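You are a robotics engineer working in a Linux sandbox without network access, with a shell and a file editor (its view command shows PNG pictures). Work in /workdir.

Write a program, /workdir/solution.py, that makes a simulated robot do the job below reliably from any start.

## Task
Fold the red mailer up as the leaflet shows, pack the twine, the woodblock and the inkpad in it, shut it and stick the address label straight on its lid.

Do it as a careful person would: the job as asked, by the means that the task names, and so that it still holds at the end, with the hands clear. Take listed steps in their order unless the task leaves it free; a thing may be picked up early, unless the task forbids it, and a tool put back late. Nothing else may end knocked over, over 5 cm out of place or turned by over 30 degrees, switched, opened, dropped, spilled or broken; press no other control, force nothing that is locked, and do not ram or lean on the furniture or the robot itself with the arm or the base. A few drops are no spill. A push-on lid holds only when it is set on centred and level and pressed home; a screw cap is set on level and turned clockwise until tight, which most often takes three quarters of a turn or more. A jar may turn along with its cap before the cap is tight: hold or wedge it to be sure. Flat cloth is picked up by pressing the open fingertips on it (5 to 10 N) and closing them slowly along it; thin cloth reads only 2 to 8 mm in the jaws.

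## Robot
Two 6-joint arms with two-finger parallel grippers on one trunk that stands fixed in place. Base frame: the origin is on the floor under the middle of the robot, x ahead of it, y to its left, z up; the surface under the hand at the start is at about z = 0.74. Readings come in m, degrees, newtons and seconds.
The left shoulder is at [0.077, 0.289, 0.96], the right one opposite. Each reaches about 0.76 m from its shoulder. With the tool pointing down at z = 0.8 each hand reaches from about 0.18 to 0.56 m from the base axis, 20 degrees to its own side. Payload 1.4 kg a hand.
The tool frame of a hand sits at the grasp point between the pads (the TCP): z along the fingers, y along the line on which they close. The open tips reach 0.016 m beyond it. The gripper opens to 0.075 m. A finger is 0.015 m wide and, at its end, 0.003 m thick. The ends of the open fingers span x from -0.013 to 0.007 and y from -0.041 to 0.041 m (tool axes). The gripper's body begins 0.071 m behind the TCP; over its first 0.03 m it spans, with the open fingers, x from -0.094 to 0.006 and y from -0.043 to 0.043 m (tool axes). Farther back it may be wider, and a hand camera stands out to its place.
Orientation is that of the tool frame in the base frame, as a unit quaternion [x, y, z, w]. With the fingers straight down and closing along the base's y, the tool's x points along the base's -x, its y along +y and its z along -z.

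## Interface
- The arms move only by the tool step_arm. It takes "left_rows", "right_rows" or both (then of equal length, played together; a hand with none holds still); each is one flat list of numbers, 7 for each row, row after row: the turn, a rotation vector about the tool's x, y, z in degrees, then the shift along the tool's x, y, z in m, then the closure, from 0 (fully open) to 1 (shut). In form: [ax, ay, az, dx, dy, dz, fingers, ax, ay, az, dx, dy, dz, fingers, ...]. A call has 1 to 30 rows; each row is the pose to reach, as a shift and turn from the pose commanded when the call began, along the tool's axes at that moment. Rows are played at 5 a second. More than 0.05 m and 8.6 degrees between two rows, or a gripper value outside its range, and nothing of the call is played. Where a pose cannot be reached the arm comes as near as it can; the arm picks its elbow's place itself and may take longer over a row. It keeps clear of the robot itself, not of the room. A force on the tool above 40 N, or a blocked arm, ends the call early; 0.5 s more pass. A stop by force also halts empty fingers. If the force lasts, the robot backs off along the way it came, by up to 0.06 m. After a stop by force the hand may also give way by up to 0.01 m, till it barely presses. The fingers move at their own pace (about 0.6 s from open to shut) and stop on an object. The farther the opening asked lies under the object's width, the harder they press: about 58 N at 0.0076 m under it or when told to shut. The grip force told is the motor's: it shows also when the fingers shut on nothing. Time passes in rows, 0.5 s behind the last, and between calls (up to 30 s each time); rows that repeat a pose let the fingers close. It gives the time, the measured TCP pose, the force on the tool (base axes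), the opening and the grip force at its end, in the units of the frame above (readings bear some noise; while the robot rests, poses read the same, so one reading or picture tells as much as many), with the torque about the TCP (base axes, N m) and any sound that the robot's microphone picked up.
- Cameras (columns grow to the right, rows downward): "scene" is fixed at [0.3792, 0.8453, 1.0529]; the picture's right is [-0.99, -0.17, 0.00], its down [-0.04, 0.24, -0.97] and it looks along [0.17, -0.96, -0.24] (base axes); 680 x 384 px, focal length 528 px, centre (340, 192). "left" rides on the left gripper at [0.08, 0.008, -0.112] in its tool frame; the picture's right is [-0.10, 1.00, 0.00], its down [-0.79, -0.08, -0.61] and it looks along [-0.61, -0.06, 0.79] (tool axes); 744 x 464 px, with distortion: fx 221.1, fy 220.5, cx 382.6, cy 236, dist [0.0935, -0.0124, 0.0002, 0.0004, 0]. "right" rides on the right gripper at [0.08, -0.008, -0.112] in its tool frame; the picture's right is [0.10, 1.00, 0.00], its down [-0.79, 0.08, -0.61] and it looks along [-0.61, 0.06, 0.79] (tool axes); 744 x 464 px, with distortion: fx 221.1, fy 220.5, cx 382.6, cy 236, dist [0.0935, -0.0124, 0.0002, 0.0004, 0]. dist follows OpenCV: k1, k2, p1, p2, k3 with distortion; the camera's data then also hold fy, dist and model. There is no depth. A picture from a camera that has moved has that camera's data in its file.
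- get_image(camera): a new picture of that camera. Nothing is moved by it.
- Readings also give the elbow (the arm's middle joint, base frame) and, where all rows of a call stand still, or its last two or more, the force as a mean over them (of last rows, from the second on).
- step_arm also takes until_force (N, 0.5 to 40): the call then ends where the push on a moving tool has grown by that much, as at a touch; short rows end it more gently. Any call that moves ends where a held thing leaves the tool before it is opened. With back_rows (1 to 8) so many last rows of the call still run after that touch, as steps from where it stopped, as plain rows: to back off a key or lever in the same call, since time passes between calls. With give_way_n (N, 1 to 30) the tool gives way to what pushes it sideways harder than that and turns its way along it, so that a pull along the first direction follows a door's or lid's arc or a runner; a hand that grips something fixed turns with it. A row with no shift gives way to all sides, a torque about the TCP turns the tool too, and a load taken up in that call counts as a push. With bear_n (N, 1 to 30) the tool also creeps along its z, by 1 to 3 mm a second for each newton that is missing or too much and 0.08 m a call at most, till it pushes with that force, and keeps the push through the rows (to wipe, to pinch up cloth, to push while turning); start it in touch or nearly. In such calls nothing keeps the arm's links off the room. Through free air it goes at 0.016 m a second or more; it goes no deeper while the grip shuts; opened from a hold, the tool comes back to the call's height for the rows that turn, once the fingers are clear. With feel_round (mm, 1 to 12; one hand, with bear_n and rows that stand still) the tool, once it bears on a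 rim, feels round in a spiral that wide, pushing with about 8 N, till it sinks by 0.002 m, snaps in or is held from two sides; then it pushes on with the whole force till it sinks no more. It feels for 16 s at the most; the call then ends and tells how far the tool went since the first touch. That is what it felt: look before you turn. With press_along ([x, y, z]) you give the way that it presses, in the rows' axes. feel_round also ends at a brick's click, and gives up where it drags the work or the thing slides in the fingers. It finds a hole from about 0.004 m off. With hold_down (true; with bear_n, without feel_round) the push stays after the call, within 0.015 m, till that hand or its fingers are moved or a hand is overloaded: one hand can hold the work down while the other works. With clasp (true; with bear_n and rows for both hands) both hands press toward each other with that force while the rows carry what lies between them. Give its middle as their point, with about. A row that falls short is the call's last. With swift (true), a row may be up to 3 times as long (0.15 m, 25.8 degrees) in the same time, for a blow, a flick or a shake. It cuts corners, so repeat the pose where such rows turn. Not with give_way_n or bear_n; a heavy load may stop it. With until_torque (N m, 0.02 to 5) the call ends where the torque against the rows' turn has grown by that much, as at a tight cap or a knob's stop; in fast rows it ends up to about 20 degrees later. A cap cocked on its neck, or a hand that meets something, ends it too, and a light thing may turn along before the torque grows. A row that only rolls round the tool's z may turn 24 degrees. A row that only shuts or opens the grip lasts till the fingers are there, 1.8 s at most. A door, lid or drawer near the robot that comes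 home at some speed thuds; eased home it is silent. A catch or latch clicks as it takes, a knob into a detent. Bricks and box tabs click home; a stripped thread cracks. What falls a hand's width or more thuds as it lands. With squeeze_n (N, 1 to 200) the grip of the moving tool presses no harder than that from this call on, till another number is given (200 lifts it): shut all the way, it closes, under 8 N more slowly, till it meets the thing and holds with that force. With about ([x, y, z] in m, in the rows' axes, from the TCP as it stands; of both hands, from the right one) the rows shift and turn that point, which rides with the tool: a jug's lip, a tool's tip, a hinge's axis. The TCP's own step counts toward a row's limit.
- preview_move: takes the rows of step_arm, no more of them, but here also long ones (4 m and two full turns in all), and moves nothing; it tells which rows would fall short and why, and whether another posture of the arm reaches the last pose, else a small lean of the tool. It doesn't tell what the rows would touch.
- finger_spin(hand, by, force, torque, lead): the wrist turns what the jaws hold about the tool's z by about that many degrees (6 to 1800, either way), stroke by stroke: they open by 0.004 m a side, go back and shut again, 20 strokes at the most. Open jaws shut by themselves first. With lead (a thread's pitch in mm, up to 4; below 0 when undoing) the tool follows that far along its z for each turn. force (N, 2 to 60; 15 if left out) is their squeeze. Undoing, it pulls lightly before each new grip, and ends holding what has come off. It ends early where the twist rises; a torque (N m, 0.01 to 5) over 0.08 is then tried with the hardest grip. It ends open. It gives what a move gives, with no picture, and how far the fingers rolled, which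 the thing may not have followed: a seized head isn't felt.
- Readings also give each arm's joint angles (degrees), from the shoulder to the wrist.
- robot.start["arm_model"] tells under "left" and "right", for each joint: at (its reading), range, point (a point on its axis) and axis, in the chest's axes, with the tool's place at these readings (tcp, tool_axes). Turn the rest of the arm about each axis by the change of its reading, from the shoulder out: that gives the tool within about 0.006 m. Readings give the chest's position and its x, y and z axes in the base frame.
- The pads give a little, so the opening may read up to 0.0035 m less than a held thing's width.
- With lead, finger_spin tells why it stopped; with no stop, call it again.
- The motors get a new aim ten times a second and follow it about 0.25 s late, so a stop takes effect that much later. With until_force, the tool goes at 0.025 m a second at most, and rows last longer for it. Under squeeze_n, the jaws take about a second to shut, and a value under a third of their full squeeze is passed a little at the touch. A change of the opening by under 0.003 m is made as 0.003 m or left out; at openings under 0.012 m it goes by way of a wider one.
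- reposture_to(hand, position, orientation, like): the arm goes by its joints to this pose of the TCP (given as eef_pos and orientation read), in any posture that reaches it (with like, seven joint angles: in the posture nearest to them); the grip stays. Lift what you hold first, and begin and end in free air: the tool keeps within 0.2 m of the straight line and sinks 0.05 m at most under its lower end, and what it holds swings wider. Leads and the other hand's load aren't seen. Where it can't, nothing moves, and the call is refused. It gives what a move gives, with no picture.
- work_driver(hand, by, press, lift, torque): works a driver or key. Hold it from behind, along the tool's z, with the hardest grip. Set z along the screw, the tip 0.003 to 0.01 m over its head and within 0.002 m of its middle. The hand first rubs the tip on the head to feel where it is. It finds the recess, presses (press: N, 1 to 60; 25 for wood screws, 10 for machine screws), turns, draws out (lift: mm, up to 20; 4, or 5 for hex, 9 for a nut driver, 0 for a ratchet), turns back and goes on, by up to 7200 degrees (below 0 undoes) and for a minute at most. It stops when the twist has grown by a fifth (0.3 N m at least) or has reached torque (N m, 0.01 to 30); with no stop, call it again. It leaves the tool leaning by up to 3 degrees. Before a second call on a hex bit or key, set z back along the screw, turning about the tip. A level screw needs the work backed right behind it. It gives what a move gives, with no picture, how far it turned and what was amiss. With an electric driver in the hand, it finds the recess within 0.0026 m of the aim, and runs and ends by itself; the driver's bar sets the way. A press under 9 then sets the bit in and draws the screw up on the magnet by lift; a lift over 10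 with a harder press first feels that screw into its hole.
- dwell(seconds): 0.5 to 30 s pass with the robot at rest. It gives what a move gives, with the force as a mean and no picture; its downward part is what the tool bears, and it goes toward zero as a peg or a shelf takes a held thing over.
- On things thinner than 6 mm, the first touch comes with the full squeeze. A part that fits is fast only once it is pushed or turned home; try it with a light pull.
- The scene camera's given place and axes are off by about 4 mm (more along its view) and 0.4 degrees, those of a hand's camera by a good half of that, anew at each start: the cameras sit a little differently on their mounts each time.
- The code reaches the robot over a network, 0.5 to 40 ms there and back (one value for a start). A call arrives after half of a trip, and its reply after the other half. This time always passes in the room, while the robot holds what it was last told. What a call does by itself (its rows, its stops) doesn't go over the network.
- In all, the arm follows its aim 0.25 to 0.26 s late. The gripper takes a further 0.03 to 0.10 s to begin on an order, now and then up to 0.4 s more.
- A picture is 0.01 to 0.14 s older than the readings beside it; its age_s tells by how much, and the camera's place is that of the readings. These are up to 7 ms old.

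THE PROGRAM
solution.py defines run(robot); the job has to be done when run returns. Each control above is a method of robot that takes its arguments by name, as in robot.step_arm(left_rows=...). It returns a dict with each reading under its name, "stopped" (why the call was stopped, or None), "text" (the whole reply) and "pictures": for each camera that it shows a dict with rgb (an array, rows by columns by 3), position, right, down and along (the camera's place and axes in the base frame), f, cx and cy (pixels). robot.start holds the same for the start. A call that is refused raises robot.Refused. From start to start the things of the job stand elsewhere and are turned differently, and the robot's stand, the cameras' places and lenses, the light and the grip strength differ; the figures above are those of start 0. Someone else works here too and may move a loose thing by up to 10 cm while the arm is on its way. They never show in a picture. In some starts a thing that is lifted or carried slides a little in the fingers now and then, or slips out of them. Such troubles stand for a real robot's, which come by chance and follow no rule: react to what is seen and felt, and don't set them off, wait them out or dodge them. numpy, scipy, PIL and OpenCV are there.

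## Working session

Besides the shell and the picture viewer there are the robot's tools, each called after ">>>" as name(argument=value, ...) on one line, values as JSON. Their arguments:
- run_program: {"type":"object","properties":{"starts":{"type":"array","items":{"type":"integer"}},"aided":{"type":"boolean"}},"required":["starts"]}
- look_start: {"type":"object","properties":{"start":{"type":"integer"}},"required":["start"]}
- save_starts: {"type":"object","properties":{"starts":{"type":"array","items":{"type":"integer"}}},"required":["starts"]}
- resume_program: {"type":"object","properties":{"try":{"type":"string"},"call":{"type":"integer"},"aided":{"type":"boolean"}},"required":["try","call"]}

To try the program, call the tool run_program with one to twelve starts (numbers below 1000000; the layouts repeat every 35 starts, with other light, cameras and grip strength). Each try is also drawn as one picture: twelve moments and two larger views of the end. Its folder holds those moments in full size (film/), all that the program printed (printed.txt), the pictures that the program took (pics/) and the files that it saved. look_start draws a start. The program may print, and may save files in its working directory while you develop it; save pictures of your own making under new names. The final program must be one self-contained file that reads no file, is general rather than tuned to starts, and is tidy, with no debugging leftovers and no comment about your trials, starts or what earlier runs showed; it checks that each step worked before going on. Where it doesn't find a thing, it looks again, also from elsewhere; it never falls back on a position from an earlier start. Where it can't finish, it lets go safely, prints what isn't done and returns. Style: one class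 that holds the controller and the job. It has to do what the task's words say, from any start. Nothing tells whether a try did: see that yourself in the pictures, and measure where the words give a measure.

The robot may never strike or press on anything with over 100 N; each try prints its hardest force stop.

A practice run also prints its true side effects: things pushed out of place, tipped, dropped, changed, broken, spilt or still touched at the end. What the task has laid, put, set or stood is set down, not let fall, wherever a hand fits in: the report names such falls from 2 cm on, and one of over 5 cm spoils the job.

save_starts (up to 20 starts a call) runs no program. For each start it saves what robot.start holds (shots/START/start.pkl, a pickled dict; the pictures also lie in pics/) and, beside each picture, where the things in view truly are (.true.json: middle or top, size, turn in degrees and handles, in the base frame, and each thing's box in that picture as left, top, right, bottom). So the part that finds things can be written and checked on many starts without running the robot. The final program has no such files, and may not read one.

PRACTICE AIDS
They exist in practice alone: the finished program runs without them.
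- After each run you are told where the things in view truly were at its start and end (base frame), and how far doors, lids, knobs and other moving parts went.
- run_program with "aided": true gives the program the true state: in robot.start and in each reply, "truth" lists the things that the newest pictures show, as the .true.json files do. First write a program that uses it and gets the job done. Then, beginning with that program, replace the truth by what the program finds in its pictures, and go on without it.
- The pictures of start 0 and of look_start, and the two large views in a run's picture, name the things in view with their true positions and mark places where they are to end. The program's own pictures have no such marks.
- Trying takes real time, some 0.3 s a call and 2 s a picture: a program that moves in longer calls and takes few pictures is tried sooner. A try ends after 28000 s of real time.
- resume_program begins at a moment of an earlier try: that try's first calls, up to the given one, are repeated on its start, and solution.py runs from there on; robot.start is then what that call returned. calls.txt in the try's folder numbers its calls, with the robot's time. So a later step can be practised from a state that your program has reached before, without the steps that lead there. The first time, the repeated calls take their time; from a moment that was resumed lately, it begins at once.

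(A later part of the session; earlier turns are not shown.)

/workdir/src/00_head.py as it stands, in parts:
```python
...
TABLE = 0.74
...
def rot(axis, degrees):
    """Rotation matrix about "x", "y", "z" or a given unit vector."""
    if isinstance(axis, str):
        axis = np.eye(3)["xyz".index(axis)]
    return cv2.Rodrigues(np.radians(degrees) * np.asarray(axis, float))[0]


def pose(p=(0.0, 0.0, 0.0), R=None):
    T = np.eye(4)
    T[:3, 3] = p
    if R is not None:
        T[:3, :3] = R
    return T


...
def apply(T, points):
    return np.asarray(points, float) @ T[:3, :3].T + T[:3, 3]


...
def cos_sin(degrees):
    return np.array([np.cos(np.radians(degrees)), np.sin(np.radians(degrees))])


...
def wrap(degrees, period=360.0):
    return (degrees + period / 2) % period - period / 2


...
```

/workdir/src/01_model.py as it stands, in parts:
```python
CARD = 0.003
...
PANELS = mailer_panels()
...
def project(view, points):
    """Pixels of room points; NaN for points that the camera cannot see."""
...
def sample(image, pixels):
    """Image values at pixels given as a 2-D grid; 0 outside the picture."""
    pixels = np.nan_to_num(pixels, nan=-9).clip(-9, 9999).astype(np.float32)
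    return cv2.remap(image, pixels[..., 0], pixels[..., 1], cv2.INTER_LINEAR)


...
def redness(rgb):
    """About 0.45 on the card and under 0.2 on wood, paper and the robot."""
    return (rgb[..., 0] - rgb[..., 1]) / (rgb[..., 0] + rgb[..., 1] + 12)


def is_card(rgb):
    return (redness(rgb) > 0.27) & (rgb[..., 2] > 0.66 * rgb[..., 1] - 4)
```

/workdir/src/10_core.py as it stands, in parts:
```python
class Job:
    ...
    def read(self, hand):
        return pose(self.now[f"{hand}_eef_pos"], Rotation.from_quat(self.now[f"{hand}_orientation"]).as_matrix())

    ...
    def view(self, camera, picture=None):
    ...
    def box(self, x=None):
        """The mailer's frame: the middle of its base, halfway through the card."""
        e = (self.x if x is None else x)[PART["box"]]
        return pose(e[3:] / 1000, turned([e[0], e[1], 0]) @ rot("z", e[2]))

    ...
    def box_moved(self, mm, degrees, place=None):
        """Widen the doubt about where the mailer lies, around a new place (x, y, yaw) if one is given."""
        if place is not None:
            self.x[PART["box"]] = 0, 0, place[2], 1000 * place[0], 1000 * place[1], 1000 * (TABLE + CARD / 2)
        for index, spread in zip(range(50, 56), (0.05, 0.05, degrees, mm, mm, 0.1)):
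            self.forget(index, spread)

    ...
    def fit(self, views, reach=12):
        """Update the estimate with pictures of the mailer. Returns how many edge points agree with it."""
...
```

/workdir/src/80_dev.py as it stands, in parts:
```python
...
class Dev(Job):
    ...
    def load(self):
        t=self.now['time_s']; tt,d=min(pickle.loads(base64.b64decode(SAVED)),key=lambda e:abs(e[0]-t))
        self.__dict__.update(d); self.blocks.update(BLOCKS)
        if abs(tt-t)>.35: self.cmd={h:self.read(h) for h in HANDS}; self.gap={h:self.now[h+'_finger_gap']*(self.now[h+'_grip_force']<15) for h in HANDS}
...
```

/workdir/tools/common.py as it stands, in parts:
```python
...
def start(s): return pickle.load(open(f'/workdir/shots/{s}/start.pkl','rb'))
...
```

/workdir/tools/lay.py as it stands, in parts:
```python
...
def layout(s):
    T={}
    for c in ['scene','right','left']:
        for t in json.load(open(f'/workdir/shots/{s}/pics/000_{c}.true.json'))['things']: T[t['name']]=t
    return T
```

```bash
cd /workdir && cat > src/03_things.py <<'EOF'

def oblong(width, depth, y=0.0):
    return (np.array([(-1, -1), (1, -1), (1, 1), (-1, 1)]) * [width / 2, depth / 2] + [0, y]) / 1000


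def oval(width, depth, turn=0.0):
    return cos_sin(np.arange(0, 360, 20)).T * [width, depth] / 2000 @ rot("z", turn)[:2, :2].T


# What the things look like: height, colour of the sides, and the shapes on top, of which the first is the outline.
WOOD = (215, 175, 128)
THINGS = {
    "twine": (0.018, (140, 95, 25), [(oval(47, 47), (240, 238, 232)), (oval(8, 8), (70, 65, 60))]),
    "woodblock": (0.018, (115, 82, 50), [(oblong(50, 36), (250, 222, 170)), (oval(40, 10, 22), (135, 148, 100))]),
    "inkpad": (0.018, (35, 55, 42), [(oblong(34, 34), (85, 145, 115))]),
    "label": (0.075, (38, 38, 38), [(oblong(120, 118, 43.5), (72, 76, 84)), (oblong(60, 80), (242, 242, 242)),
                                    (oblong(42, 14, -25), (150, 150, 150))]),
}
GOODS = ("twine", "woodblock", "inkpad")


def placed(place, z=TABLE):
    """The level frame at a place (x, y, yaw)."""
    return pose([place[0], place[1], z], rot("z", place[2]))


def place_of(T):
    return np.array([*T[:2, 3], np.degrees(np.arctan2(T[1, 0], T[0, 0]))])


def ground_grid(centre, half, step, z):
    """Points of a level square; columns run along x and rows along y."""
    run = np.arange(-round(half / step), round(half / step) + 1) * step
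    x, y = np.meshgrid(centre[0] + run, centre[1] + run)
    return np.stack([x, y, np.full_like(x, z)], -1)


def paint(image, corners, colour):
    cv2.fillConvexPoly(image, cv2.convexHull((np.clip(corners, -3e4, 3e4) * 16).astype(np.int32)), colour, 8, 4)


def stencil(shapes, half, step, ground):
    """A small picture of convex shapes (outline, colour), laid out like a ground grid."""
    size = 2 * round(half / step) + 1
    image = np.full((4 * size, 4 * size, len(ground)), ground, np.float32)
    for outline, colour in shapes:
        paint(image, outline / step * 4 + 2 * size - 0.5, colour)
    return cv2.resize(image, (size, size), interpolation=cv2.INTER_AREA)


def disc(radius):
    return cv2.getStructuringElement(cv2.MORPH_ELLIPSE, (2 * round(radius) + 1,) * 2)


def yellowness(rgb):
    return (rgb[..., 1] - rgb[..., 2]) / (rgb[..., 1] + rgb[..., 2] + 12)


def is_wood(rgb):
    return (np.abs(yellowness(rgb) - 0.19) < 0.13) & (np.abs(redness(rgb) - 0.1) < 0.1) & (rgb[..., 0] > 95)


def is_paper(rgb):
    return (rgb.min(-1) > 120) & (rgb.min(-1) > 0.8 * rgb.max(-1))


def card_evidence(rgb):
    """1 where the card shows, -1 where the table shows, 0 where something else may hide the card."""
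    return is_card(rgb).astype(np.float32) - is_wood(rgb)


def tones(rgb):
    """Brightness and hue, such that exposure and colour cast only add a constant."""
    return np.log(rgb + 40) @ np.float32([[1 / 3, 2.5, 0], [1 / 3, -2.5, 1.5], [1 / 3, 0, -1.5]])


def match_thing(view, name, centre, half, step, yaws, level=TABLE):
    """The best likeness (up to 1) of a thing in a picture within a square, and its place."""
    height, side, shapes = THINGS[name]
    eye, outline = view["pose"][:3, 3], shapes[0][0]
    foot = (eye[:2] - centre[:2]) * height / (eye[2] - level)
    rim = 0.25 * np.abs(outline).max() + 0.004
    size = np.linalg.norm(outline, axis=1).max() + rim
    grid = ground_grid(centre, half + size, step, level + height)
    seen = tones(sample(view["rgb"], project(view, grid)))
    best = -1.0, None
    for yaw in yaws:
        top = [(shape @ rot("z", yaw)[:2, :2].T, colour) for shape, colour in shapes]
        model = tones(stencil([(np.r_[top[0][0], top[0][0] + foot], side)] + top, size, step, WOOD))
        mask = cv2.dilate(stencil([(shape, 1) for shape, _ in top], size, step, (0,)).round(), disc(rim / step))
        mean, square = (cv2.filter2D(image, -1, mask / mask.sum()) for image in (seen, (seen ** 2).sum(-1)))
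        model = (model - model[mask > 0].mean(0)) * mask[..., None]
        shared = sum(cv2.filter2D(seen[..., k], -1, model[..., k] / mask.sum()) for k in range(3))
        edge = slice(len(mask) // 2, -(len(mask) // 2))
        likeness = (2 * shared / (square - (mean ** 2).sum(-1) + (model ** 2).sum() / mask.sum()))[edge, edge]
        spot = np.unravel_index(likeness.argmax(), likeness.shape)
        if likeness[spot] > best[0]:
            best = float(likeness[spot]), np.array([*grid[edge, edge][spot][:2], yaw])
    return best


def find_thing(view, name, centre, half, level=TABLE):
    """Search a picture for a thing, coarsely and then finely. Gives the likeness and the place."""
    yaws, step = {"twine": ([0], 0.003), "woodblock": (range(0, 180, 20), 0.0025), "inkpad": (range(0, 90, 15), 0.003),
                  "label": (range(0, 360, 15), 0.006)}[name]
    _, place = match_thing(view, name, centre, half, step, yaws, level)
    for turns, half, step in (((-12, -8, -4, 0, 4, 8, 12), 2 * step, step / 2), ((-2, -1, 0, 1, 2), step, step / 4)):
        likeness, place = match_thing(view, name, place, half, step, place[2] + np.array(turns[:len(yaws) ** 2]), level)
    return likeness, place


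def find_blank(views):
    """The flat blank's place, and the share of its area that speaks for it."""
    step, reach = 0.006, 0.31
    grid = ground_grid((0.45, 0.0), 0.6, step, TABLE + CARD)
    evidence = np.mean([card_evidence(sample(view["rgb"], project(view, grid))) for view in views], 0)
    best = -1.0, None
    for yaw in range(-180, 180, 5):
        turn = rot("z", yaw)[:2, :2]
        card = stencil([(panel[3] @ turn.T, 1) for panel in PANELS.values()], reach, step, (0,))
        share = cv2.filter2D(evidence, -1, (2 * card - cv2.dilate(card, disc(5))) / card.sum(), borderType=0)
        spot = np.unravel_index(share.argmax(), share.shape)
        if share[spot] > best[0]:
            best = float(share[spot]), np.array([*grid[spot][:2], yaw])
    return best

EOF
cat > /tmp/t.py <<'EOF'
from tools.opt import *
from tools.lay import layout
import time; cv2.setNumThreads(1)
ALL={}
for s in range(35):
    class R: start=pickle.load(open(f'shots/{s}/start.pkl','rb'))
    j=Job(R()); T=layout(s); m=T['red mailer']
    V=[j.view(c,p) for c,p in R.start['pictures'].items()]; t0=time.time()
    sh,p=find_blank(V); t1=time.time()
    err=lambda p,m,per=360: '%3.0f %3.0f'%(1000*np.linalg.norm(p[:2]-m['centre'][:2]),wrap(p[2]-m['yaw'],per))
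    j.box_moved(15,5,p); n=j.fit(V,32); t2=time.time()
    out='%2d %.2f %s > %s n%d'%(s,sh,err(p,m),err(place_of(j.box()),m),n)
    for nme,per in (('twine',1),('woodblock',180),('inkpad',90),('label',360)):
        c=np.array((.45,.17) if nme!='label' else (.4,-.42)); r=sorted((find_thing(v,nme,c,.33) for v in V),key=lambda e:-e[0])
        out+=' | %.2f %s'%(r[0][0],err(r[0][1],T[nme if nme!='label' else 'address label'],per))
    print(out,'' if s else (t1-t0,t2-t1,time.time()-t2)); ALL[s]=(V,j.x)
pickle.dump(ALL,open('/tmp/all.pkl','wb'))
EOF
python3 - < /tmp/t.py
```

```text
 0 0.95  13   2 >   8   0 n646 | 0.84  10   0 | 0.89   9   0 | 0.87   9  -7 | 0.71  11   7 (0.22141504287719727, 0.4525628089904785, 3.770172357559204)
 1 1.07   4   0 >   2  -0 n702 | 0.82   3   0 | 0.89   2   1 | 0.88   4   5 | 0.67   5  -3 
 2 1.04   4   2 >   2  -0 n709 | 0.86   1   0 | 0.87   1  -1 | 0.88   1  -4 | 0.57   3   6 
 3 0.99  11  -2 >   3  -0 n624 | 0.84   2   0 | 0.91   5  -1 | 0.87   5  -7 | 0.68   3   1 
 4 1.05  11   0 >   2   1 n617 | 0.59   8   0 | 0.89   4   0 | 0.83   3  -6 | 0.62  15   5 
 5 0.79  30   1 >   6   0 n517 | 0.86  10   0 | 0.90   8   2 | 0.89   9   4 | 0.72   7   1 
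 6 0.92   7   1 >   5   0 n561 | 0.83   6   0 | 0.80   7   1 | 0.90   6  -3 | 0.65  16   7 
 7 0.91   3   2 >   2   0 n641 | 0.72   4   0 | 0.82   4  -2 | 0.81   3 -13 | 0.85   4  -7 
 8 0.98  10  -1 >   6   0 n610 | 0.80   9   0 | 0.81   8  -1 | 0.82  10  -3 | 0.82   6   8 
 9 1.06  14   0 >   7   0 n649 | 0.72  12   0 | 0.79  10   1 | 0.87   8   5 | 0.90   3   0 
10 0.95  20   0 >   5  -0 n590 | 0.82   7   0 | 0.84   2  -5 | 0.81   9 -11 | 0.62 266 -130 
11 0.97   3   2 >   2   0 n696 | 0.83   2   0 | 0.91   3  -1 | 0.85   3   7 | 0.58 458 119 
12 1.11   9  -2 >   2  -0 n686 | 0.83   2   0 | 0.80   3  -2 | 0.89   2  -6 | 0.78   1  13 
13 1.02  11  -1 >   4   0 n596 | 0.81   6   0 | 0.78   4   0 | 0.86   3   4 | 0.77   5   0 
14 1.02  13   0 >   3  -0 n583 | 0.86   4   0 | 0.83   5   3 | 0.90   4  -1 | 0.85   3  -1 
15 1.01   6   6 >   3   0 n672 | 0.83   6   0 | 0.86   3   1 | 0.84   3   2 | 0.63 152 -139 
16 1.02   1  -2 >   2   0 n608 | 0.85   2   0 | 0.87   2  -1 | 0.90   3  -4 | 0.68   2  -2 
17 1.06  12  -2 >   5   0 n544 | 0.85   7   0 | 0.90   7   0 | 0.87   7   3 | 0.63 238 -117 
18 1.14   5   0 >   5   1 n706 | 0.80   6   0 | 0.85   7   3 | 0.88   6   2 | 0.84   5   1 
19 1.05   6  -2 >   9  -0 n600 | 0.87   8   0 | 0.85   6   0 | 0.85   9  -6 | 0.69  11   2 
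20 0.97  11   3 >   4   0 n574 | 0.79   5   0 | 0.93   4   1 | 0.86   3  -6 | 0.64 117 -37 
21 0.81  10   0 >   3  -0 n529 | 0.82   7   0 | 0.91   4   1 | 0.84   2  -1 | 0.74   4   4 
22 1.01   7  -1 >   3   1 n657 | 0.86   2   0 | 0.84   1   0 | 0.85   1  -5 | 0.87   4   3 
23 0.77   4   0 >   4  -0 n457 | 0.83   1   0 | 0.92   3  -1 | 0.87   8  -9 | 0.74   7  -1 
24 1.11   9   1 >   2  -0 n663 | 0.85   4   0 | 0.87   3   0 | 0.89   5  -1 | 0.67   2 -11 
25 1.09   4  -1 >   2   0 n643 | 0.82   1   0 | 0.89   3  -2 | 0.84   2 -12 | 0.86   3  -2 
26 0.95   9   1 >   3   0 n626 | 0.81   2   0 | 0.82   3   0 | 0.87   2  -6 | 0.64 487 179 
27 0.97  13   2 >   9  -0 n674 | 0.85  10   0 | 0.88  10  -1 | 0.85   9  -2 | 0.72   9   7 
28 1.03  10  -3 >   4   0 n676 | 0.81   2   0 | 0.88   2   0 | 0.89   3   4 | 0.62 338 -122 
29 1.03  18   0 >   4  -0 n702 | 0.84   5   0 | 0.87   4  -1 | 0.88   5   1 | 0.56  33  68 
30 1.05  17   0 >   4   0 n701 | 0.76   2   0 | 0.81   3  -1 | 0.84   1  -6 | 0.74   8   2 
31 0.95   7   3 >   2  -0 n657 | 0.83   2   0 | 0.78   2   0 | 0.76 447 -17 | 0.63   7   6 
32 0.82  25   2 >   2   0 n587 | 0.84   4   0 | 0.89   1   0 | 0.88   2  -5 | 0.66   4  -8 
33 0.84  15  -2 >   7  -0 n569 | 0.86   5   0 | 0.92   5   0 | 0.86   6   6 | 0.53  43 102 
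34 1.06   7   1 >   2   0 n605 | 0.83   5   0 | 0.90   3   0 | 0.85   3  -6 | 0.74   2   5 
```

```bash
cd /workdir && python3 - <<'EOF'
s=open('src/03_things.py').read()
a=s.index('# What the things'); b=s.index('GOODS =')
s=s[:a]+'''# What the things look like: height, colour around them, colour of their sides, and the shapes on top.
WOOD, SLATE = (215, 175, 128), (62, 65, 72)
THINGS = {
    "twine": (0.018, WOOD, (140, 95, 25), [(oval(47, 47), (240, 238, 232)), (oval(8, 8), (70, 65, 60))]),
    "woodblock": (0.018, WOOD, (115, 82, 50), [(oblong(50, 36), (250, 222, 170)), (oval(40, 10, 22), (135, 148, 100))]),
    "inkpad": (0.018, WOOD, (50, 70, 55), [(oblong(34, 34), (75, 135, 105))]),
    "label": (0.075, SLATE, SLATE, [(oblong(80, 70, 40), SLATE), (oblong(60, 80), (242, 242, 242)),
                                    (oblong(42, 14, -25), (150, 150, 150))]),
}
'''+s[b:]
s=s.replace("height, side, shapes = THINGS","height, around, side, shapes = THINGS").replace("rim = 0.25 * np.abs(outline).max() + 0.004","rim = 0.01").replace("size, step, WOOD))","size, step, around))")
open('src/03_things.py','w').write(s)
EOF
cat > /tmp/t2.py <<'EOF'
from tools.opt import *
from tools.lay import layout
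ALL=pickle.load(open('/tmp/all.pkl','rb'))
X,Y=np.meshgrid(np.arange(-.08,.08,.001),np.arange(.12,-.06,-.001)); G=np.stack([X,Y,X*0],-1); tiles=[]
for s in range(35):
    V,x=ALL[s]; T=layout(s)
    err=lambda p,m,per=360: '%3.0f %3.0f'%(1000*np.linalg.norm(p[:2]-m['centre'][:2]),wrap(p[2]-m['yaw'],per))
    out='%2d'%s
    for nme,per in (('inkpad',90),('label',360)):
        c=np.array((.45,.17) if nme!='label' else (.4,-.42)); r=sorted(((*find_thing(v,nme,c,.33),v) for v in V),key=lambda e:-e[0])
        out+=' | %.2f %s'%(r[0][0],err(r[0][1],T[nme if nme!='label' else 'address label'],per))
        if s<10: tiles.append(sample(r[0][2]['rgb'],project(r[0][2],apply(placed(r[0][1],TABLE+THINGS[nme][0]),G*(1 if nme=='label' else .5)))))
    print(out,end='\n' if s%3==2 else '    ')
cv2.imwrite('view/a.jpg',np.vstack([np.hstack(tiles[0::2]),np.hstack(tiles[1::2])]).astype(np.uint8)[:,:,::-1])
EOF
python3 - < /tmp/t2.py
```

```text
 0 | 0.88   9  -6 | 0.78   5   0     1 | 0.90   4   2 | 0.90   3   0     2 | 0.89   2   6 | 0.76   5   2
 3 | 0.88   5  -7 | 0.88   4  -1     4 | 0.84   3  -4 | 0.86   3   0     5 | 0.89   9   4 | 0.89   3   1
 6 | 0.90   6  -2 | 0.84   6  -1     7 | 0.81   3 -12 | 0.81   5   1     8 | 0.83  10  -3 | 0.89   4   0
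 9 | 0.87   8   4 | 0.86   2   0    10 | 0.81   9  -9 | 0.77   5  -1    11 | 0.86   3   6 | 0.77   4  -1
12 | 0.91   2  -6 | 0.83   4  -1    13 | 0.86   3  -4 | 0.86   4   1    14 | 0.90   4  -1 | 0.82   3   1
15 | 0.86   4   1 | 0.77   1   1    16 | 0.89   3  -2 | 0.86   2   1    17 | 0.87   6   3 | 0.89   5   0
18 | 0.89   6   2 | 0.88   5   1    19 | 0.85   9  -5 | 0.85  11  -1    20 | 0.88   4  -6 | 0.73   3   3
21 | 0.86   2  -1 | 0.75   4  -1    22 | 0.85   1  -4 | 0.89   5   0    23 | 0.89   8  -8 | 0.77   7  -1
24 | 0.88   5  -1 | 0.85   2   0    25 | 0.86   3  -8 | 0.86   2   0    26 | 0.89   3  -4 | 0.79   5   1
27 | 0.86   9  -4 | 0.82   8  -1    28 | 0.90   3   1 | 0.87   4  -2    29 | 0.88   5  -1 | 0.81   3  -2
30 | 0.85   4   7 | 0.83   5  -1    31 | 0.76 447 -17 | 0.89   3   1    32 | 0.89   2  -3 | 0.74   3  -1
33 | 0.87   7   6 | 0.64 711 144    34 | 0.87   4  -6 | 0.87   0   1    
```

View /workdir/view/a.jpg

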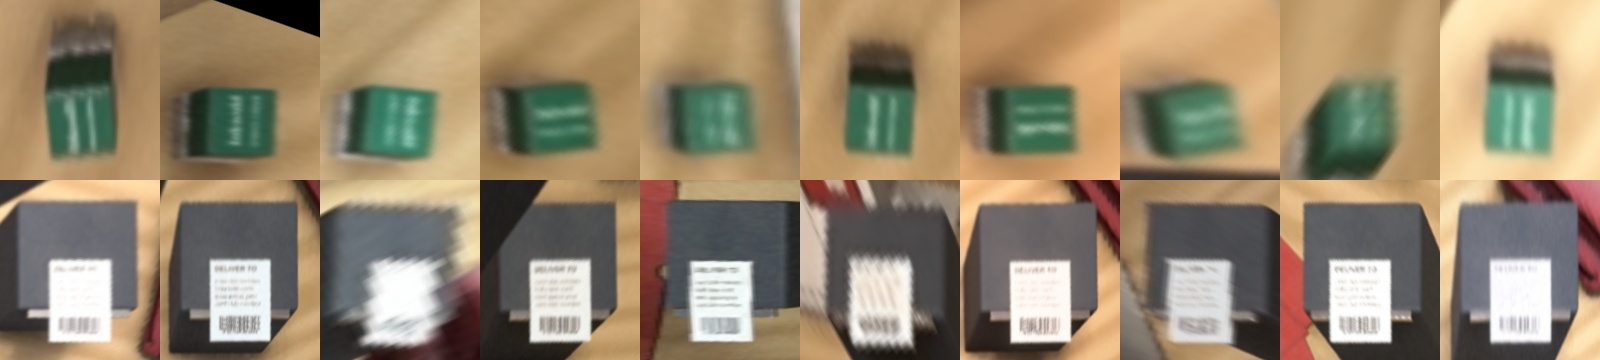

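```bash
cd /workdir && sed -i 's/oblong(34, 34), (75/oblong(33, 33), (75/' src/03_things.py && cat > src/04_table.py <<'EOF'

MAP_STEP = 0.005
MAP = ground_grid((0.5, -0.1), 0.65, MAP_STEP, TABLE)


def map_distance(mask):
    """For each cell of the map, how far away the marked cells are (below 0 among them)."""
    outside, inside = (cv2.distanceTransform(m.astype(np.uint8), cv2.DIST_L2, 5) for m in (~mask, mask))
    return MAP_STEP * (outside - inside)


def map_value(layer, points):
    cells = np.rint((np.asarray(points)[..., :2] - MAP[0, 0, :2]) / MAP_STEP).astype(int).clip(0, len(MAP) - 1)
    return layer[cells[..., 1], cells[..., 0]]


def map_table(views, inside):
    """Maps of how far each spot is from the table's edge, from anything lying on it, and from anything tall.

    inside: points that are known to be on the table."""
    pictures = np.array([sample(view["rgb"], project(view, MAP)) for view in views])
    wood, card, seen = is_wood(pictures), is_card(pictures), pictures.max(-1) > 85
    warmth = np.log((pictures[..., 1] - pictures[..., 2]).clip(0) + 15)
    best = -np.inf, None
    for turn in np.arange(-60, 60.1, 2):
        total, edges = 0, []
        for normal in (cos_sin(turn), cos_sin(turn - 90)):
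            shift = np.rint(2.4 * normal[::-1]).astype(int)
            inner, outer = (lambda a, s=s: np.roll(a, s * shift, (1, 2)) for s in (-1, 1))
            valid = inner(wood) & outer(seen & ~card)
            drop = ((inner(warmth) - outer(warmth)).clip(-0.3, 0.3) * valid).sum(0) / (valid.sum(0) + 1.5)
            depth = MAP[..., :2] @ normal - (inside @ normal).min()
            near = (depth > -0.35) & (depth < -0.01)
            votes = np.bincount((-depth[near] / 0.01).astype(int), drop[near])
            total += votes.max()
            edges.append(depth + 0.01 * (votes.argmax() + 0.5))
        if total > best[0]:
            best = total, np.min(edges, 0)
    edge = best[1]
    covered = (wood.sum(0) < 0.15 * seen.sum(0)) & (edge > 0.02)
    blank = card.any(0) & (np.linalg.norm(MAP[..., :2] - inside[0], axis=-1) < 0.3)
    tall = covered & (is_paper(pictures).sum(0) > 0.3 * seen.sum(0))
    low, tall = (cv2.morphologyEx(m.astype(np.uint8), cv2.MORPH_OPEN, disc(5)) > 0 for m in (covered & ~blank, tall))
    return {"edge": edge, "low": map_distance(low), "tall": map_distance(tall)}

EOF
cat > /tmp/t3.py <<'EOF'
from tools.opt import *
from tools.lay import layout
import time
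ALL=pickle.load(open('/tmp/all.pkl','rb')); tiles=[]
for s in range(35):
    V,x=ALL[s]; T=layout(s); t0=time.time()
    M=map_table(V,np.array([T[n]['centre'][:2] for n in ('red mailer',)+GOODS]))
    O=np.array([sample(v['rgb'],project(v,MAP)) for v in V])
    wood=(O[...,0]-O[...,2])/(O.sum(-1)+30)*O[...,0]+.05*O[...,0]
    im=np.take_along_axis(O,wood.argmax(0)[None,...,None],0)[0].astype(np.uint8)[:,:,::-1].copy()
    im[abs(M['edge'])<.003]=255,0,0; im[abs(M['low']-.005)<.003]=0,160,0; im[abs(M['tall']+.005)<.003]=255,0,255
    im=im.transpose(1,0,2)[::-1,::-1][30:-40].copy(); cv2.putText(im,str(s),(3,14),0,.5,(0,255,0),2); tiles.append(im)
print(time.time()-t0)
tiles.append(tiles[0]*0)
cv2.imwrite('view/a.jpg',np.vstack([np.hstack(tiles[i:i+6]) for i in range(0,36,6)]))
EOF
python3 - < /tmp/t3.py
```

```text
0.1589043140411377
```

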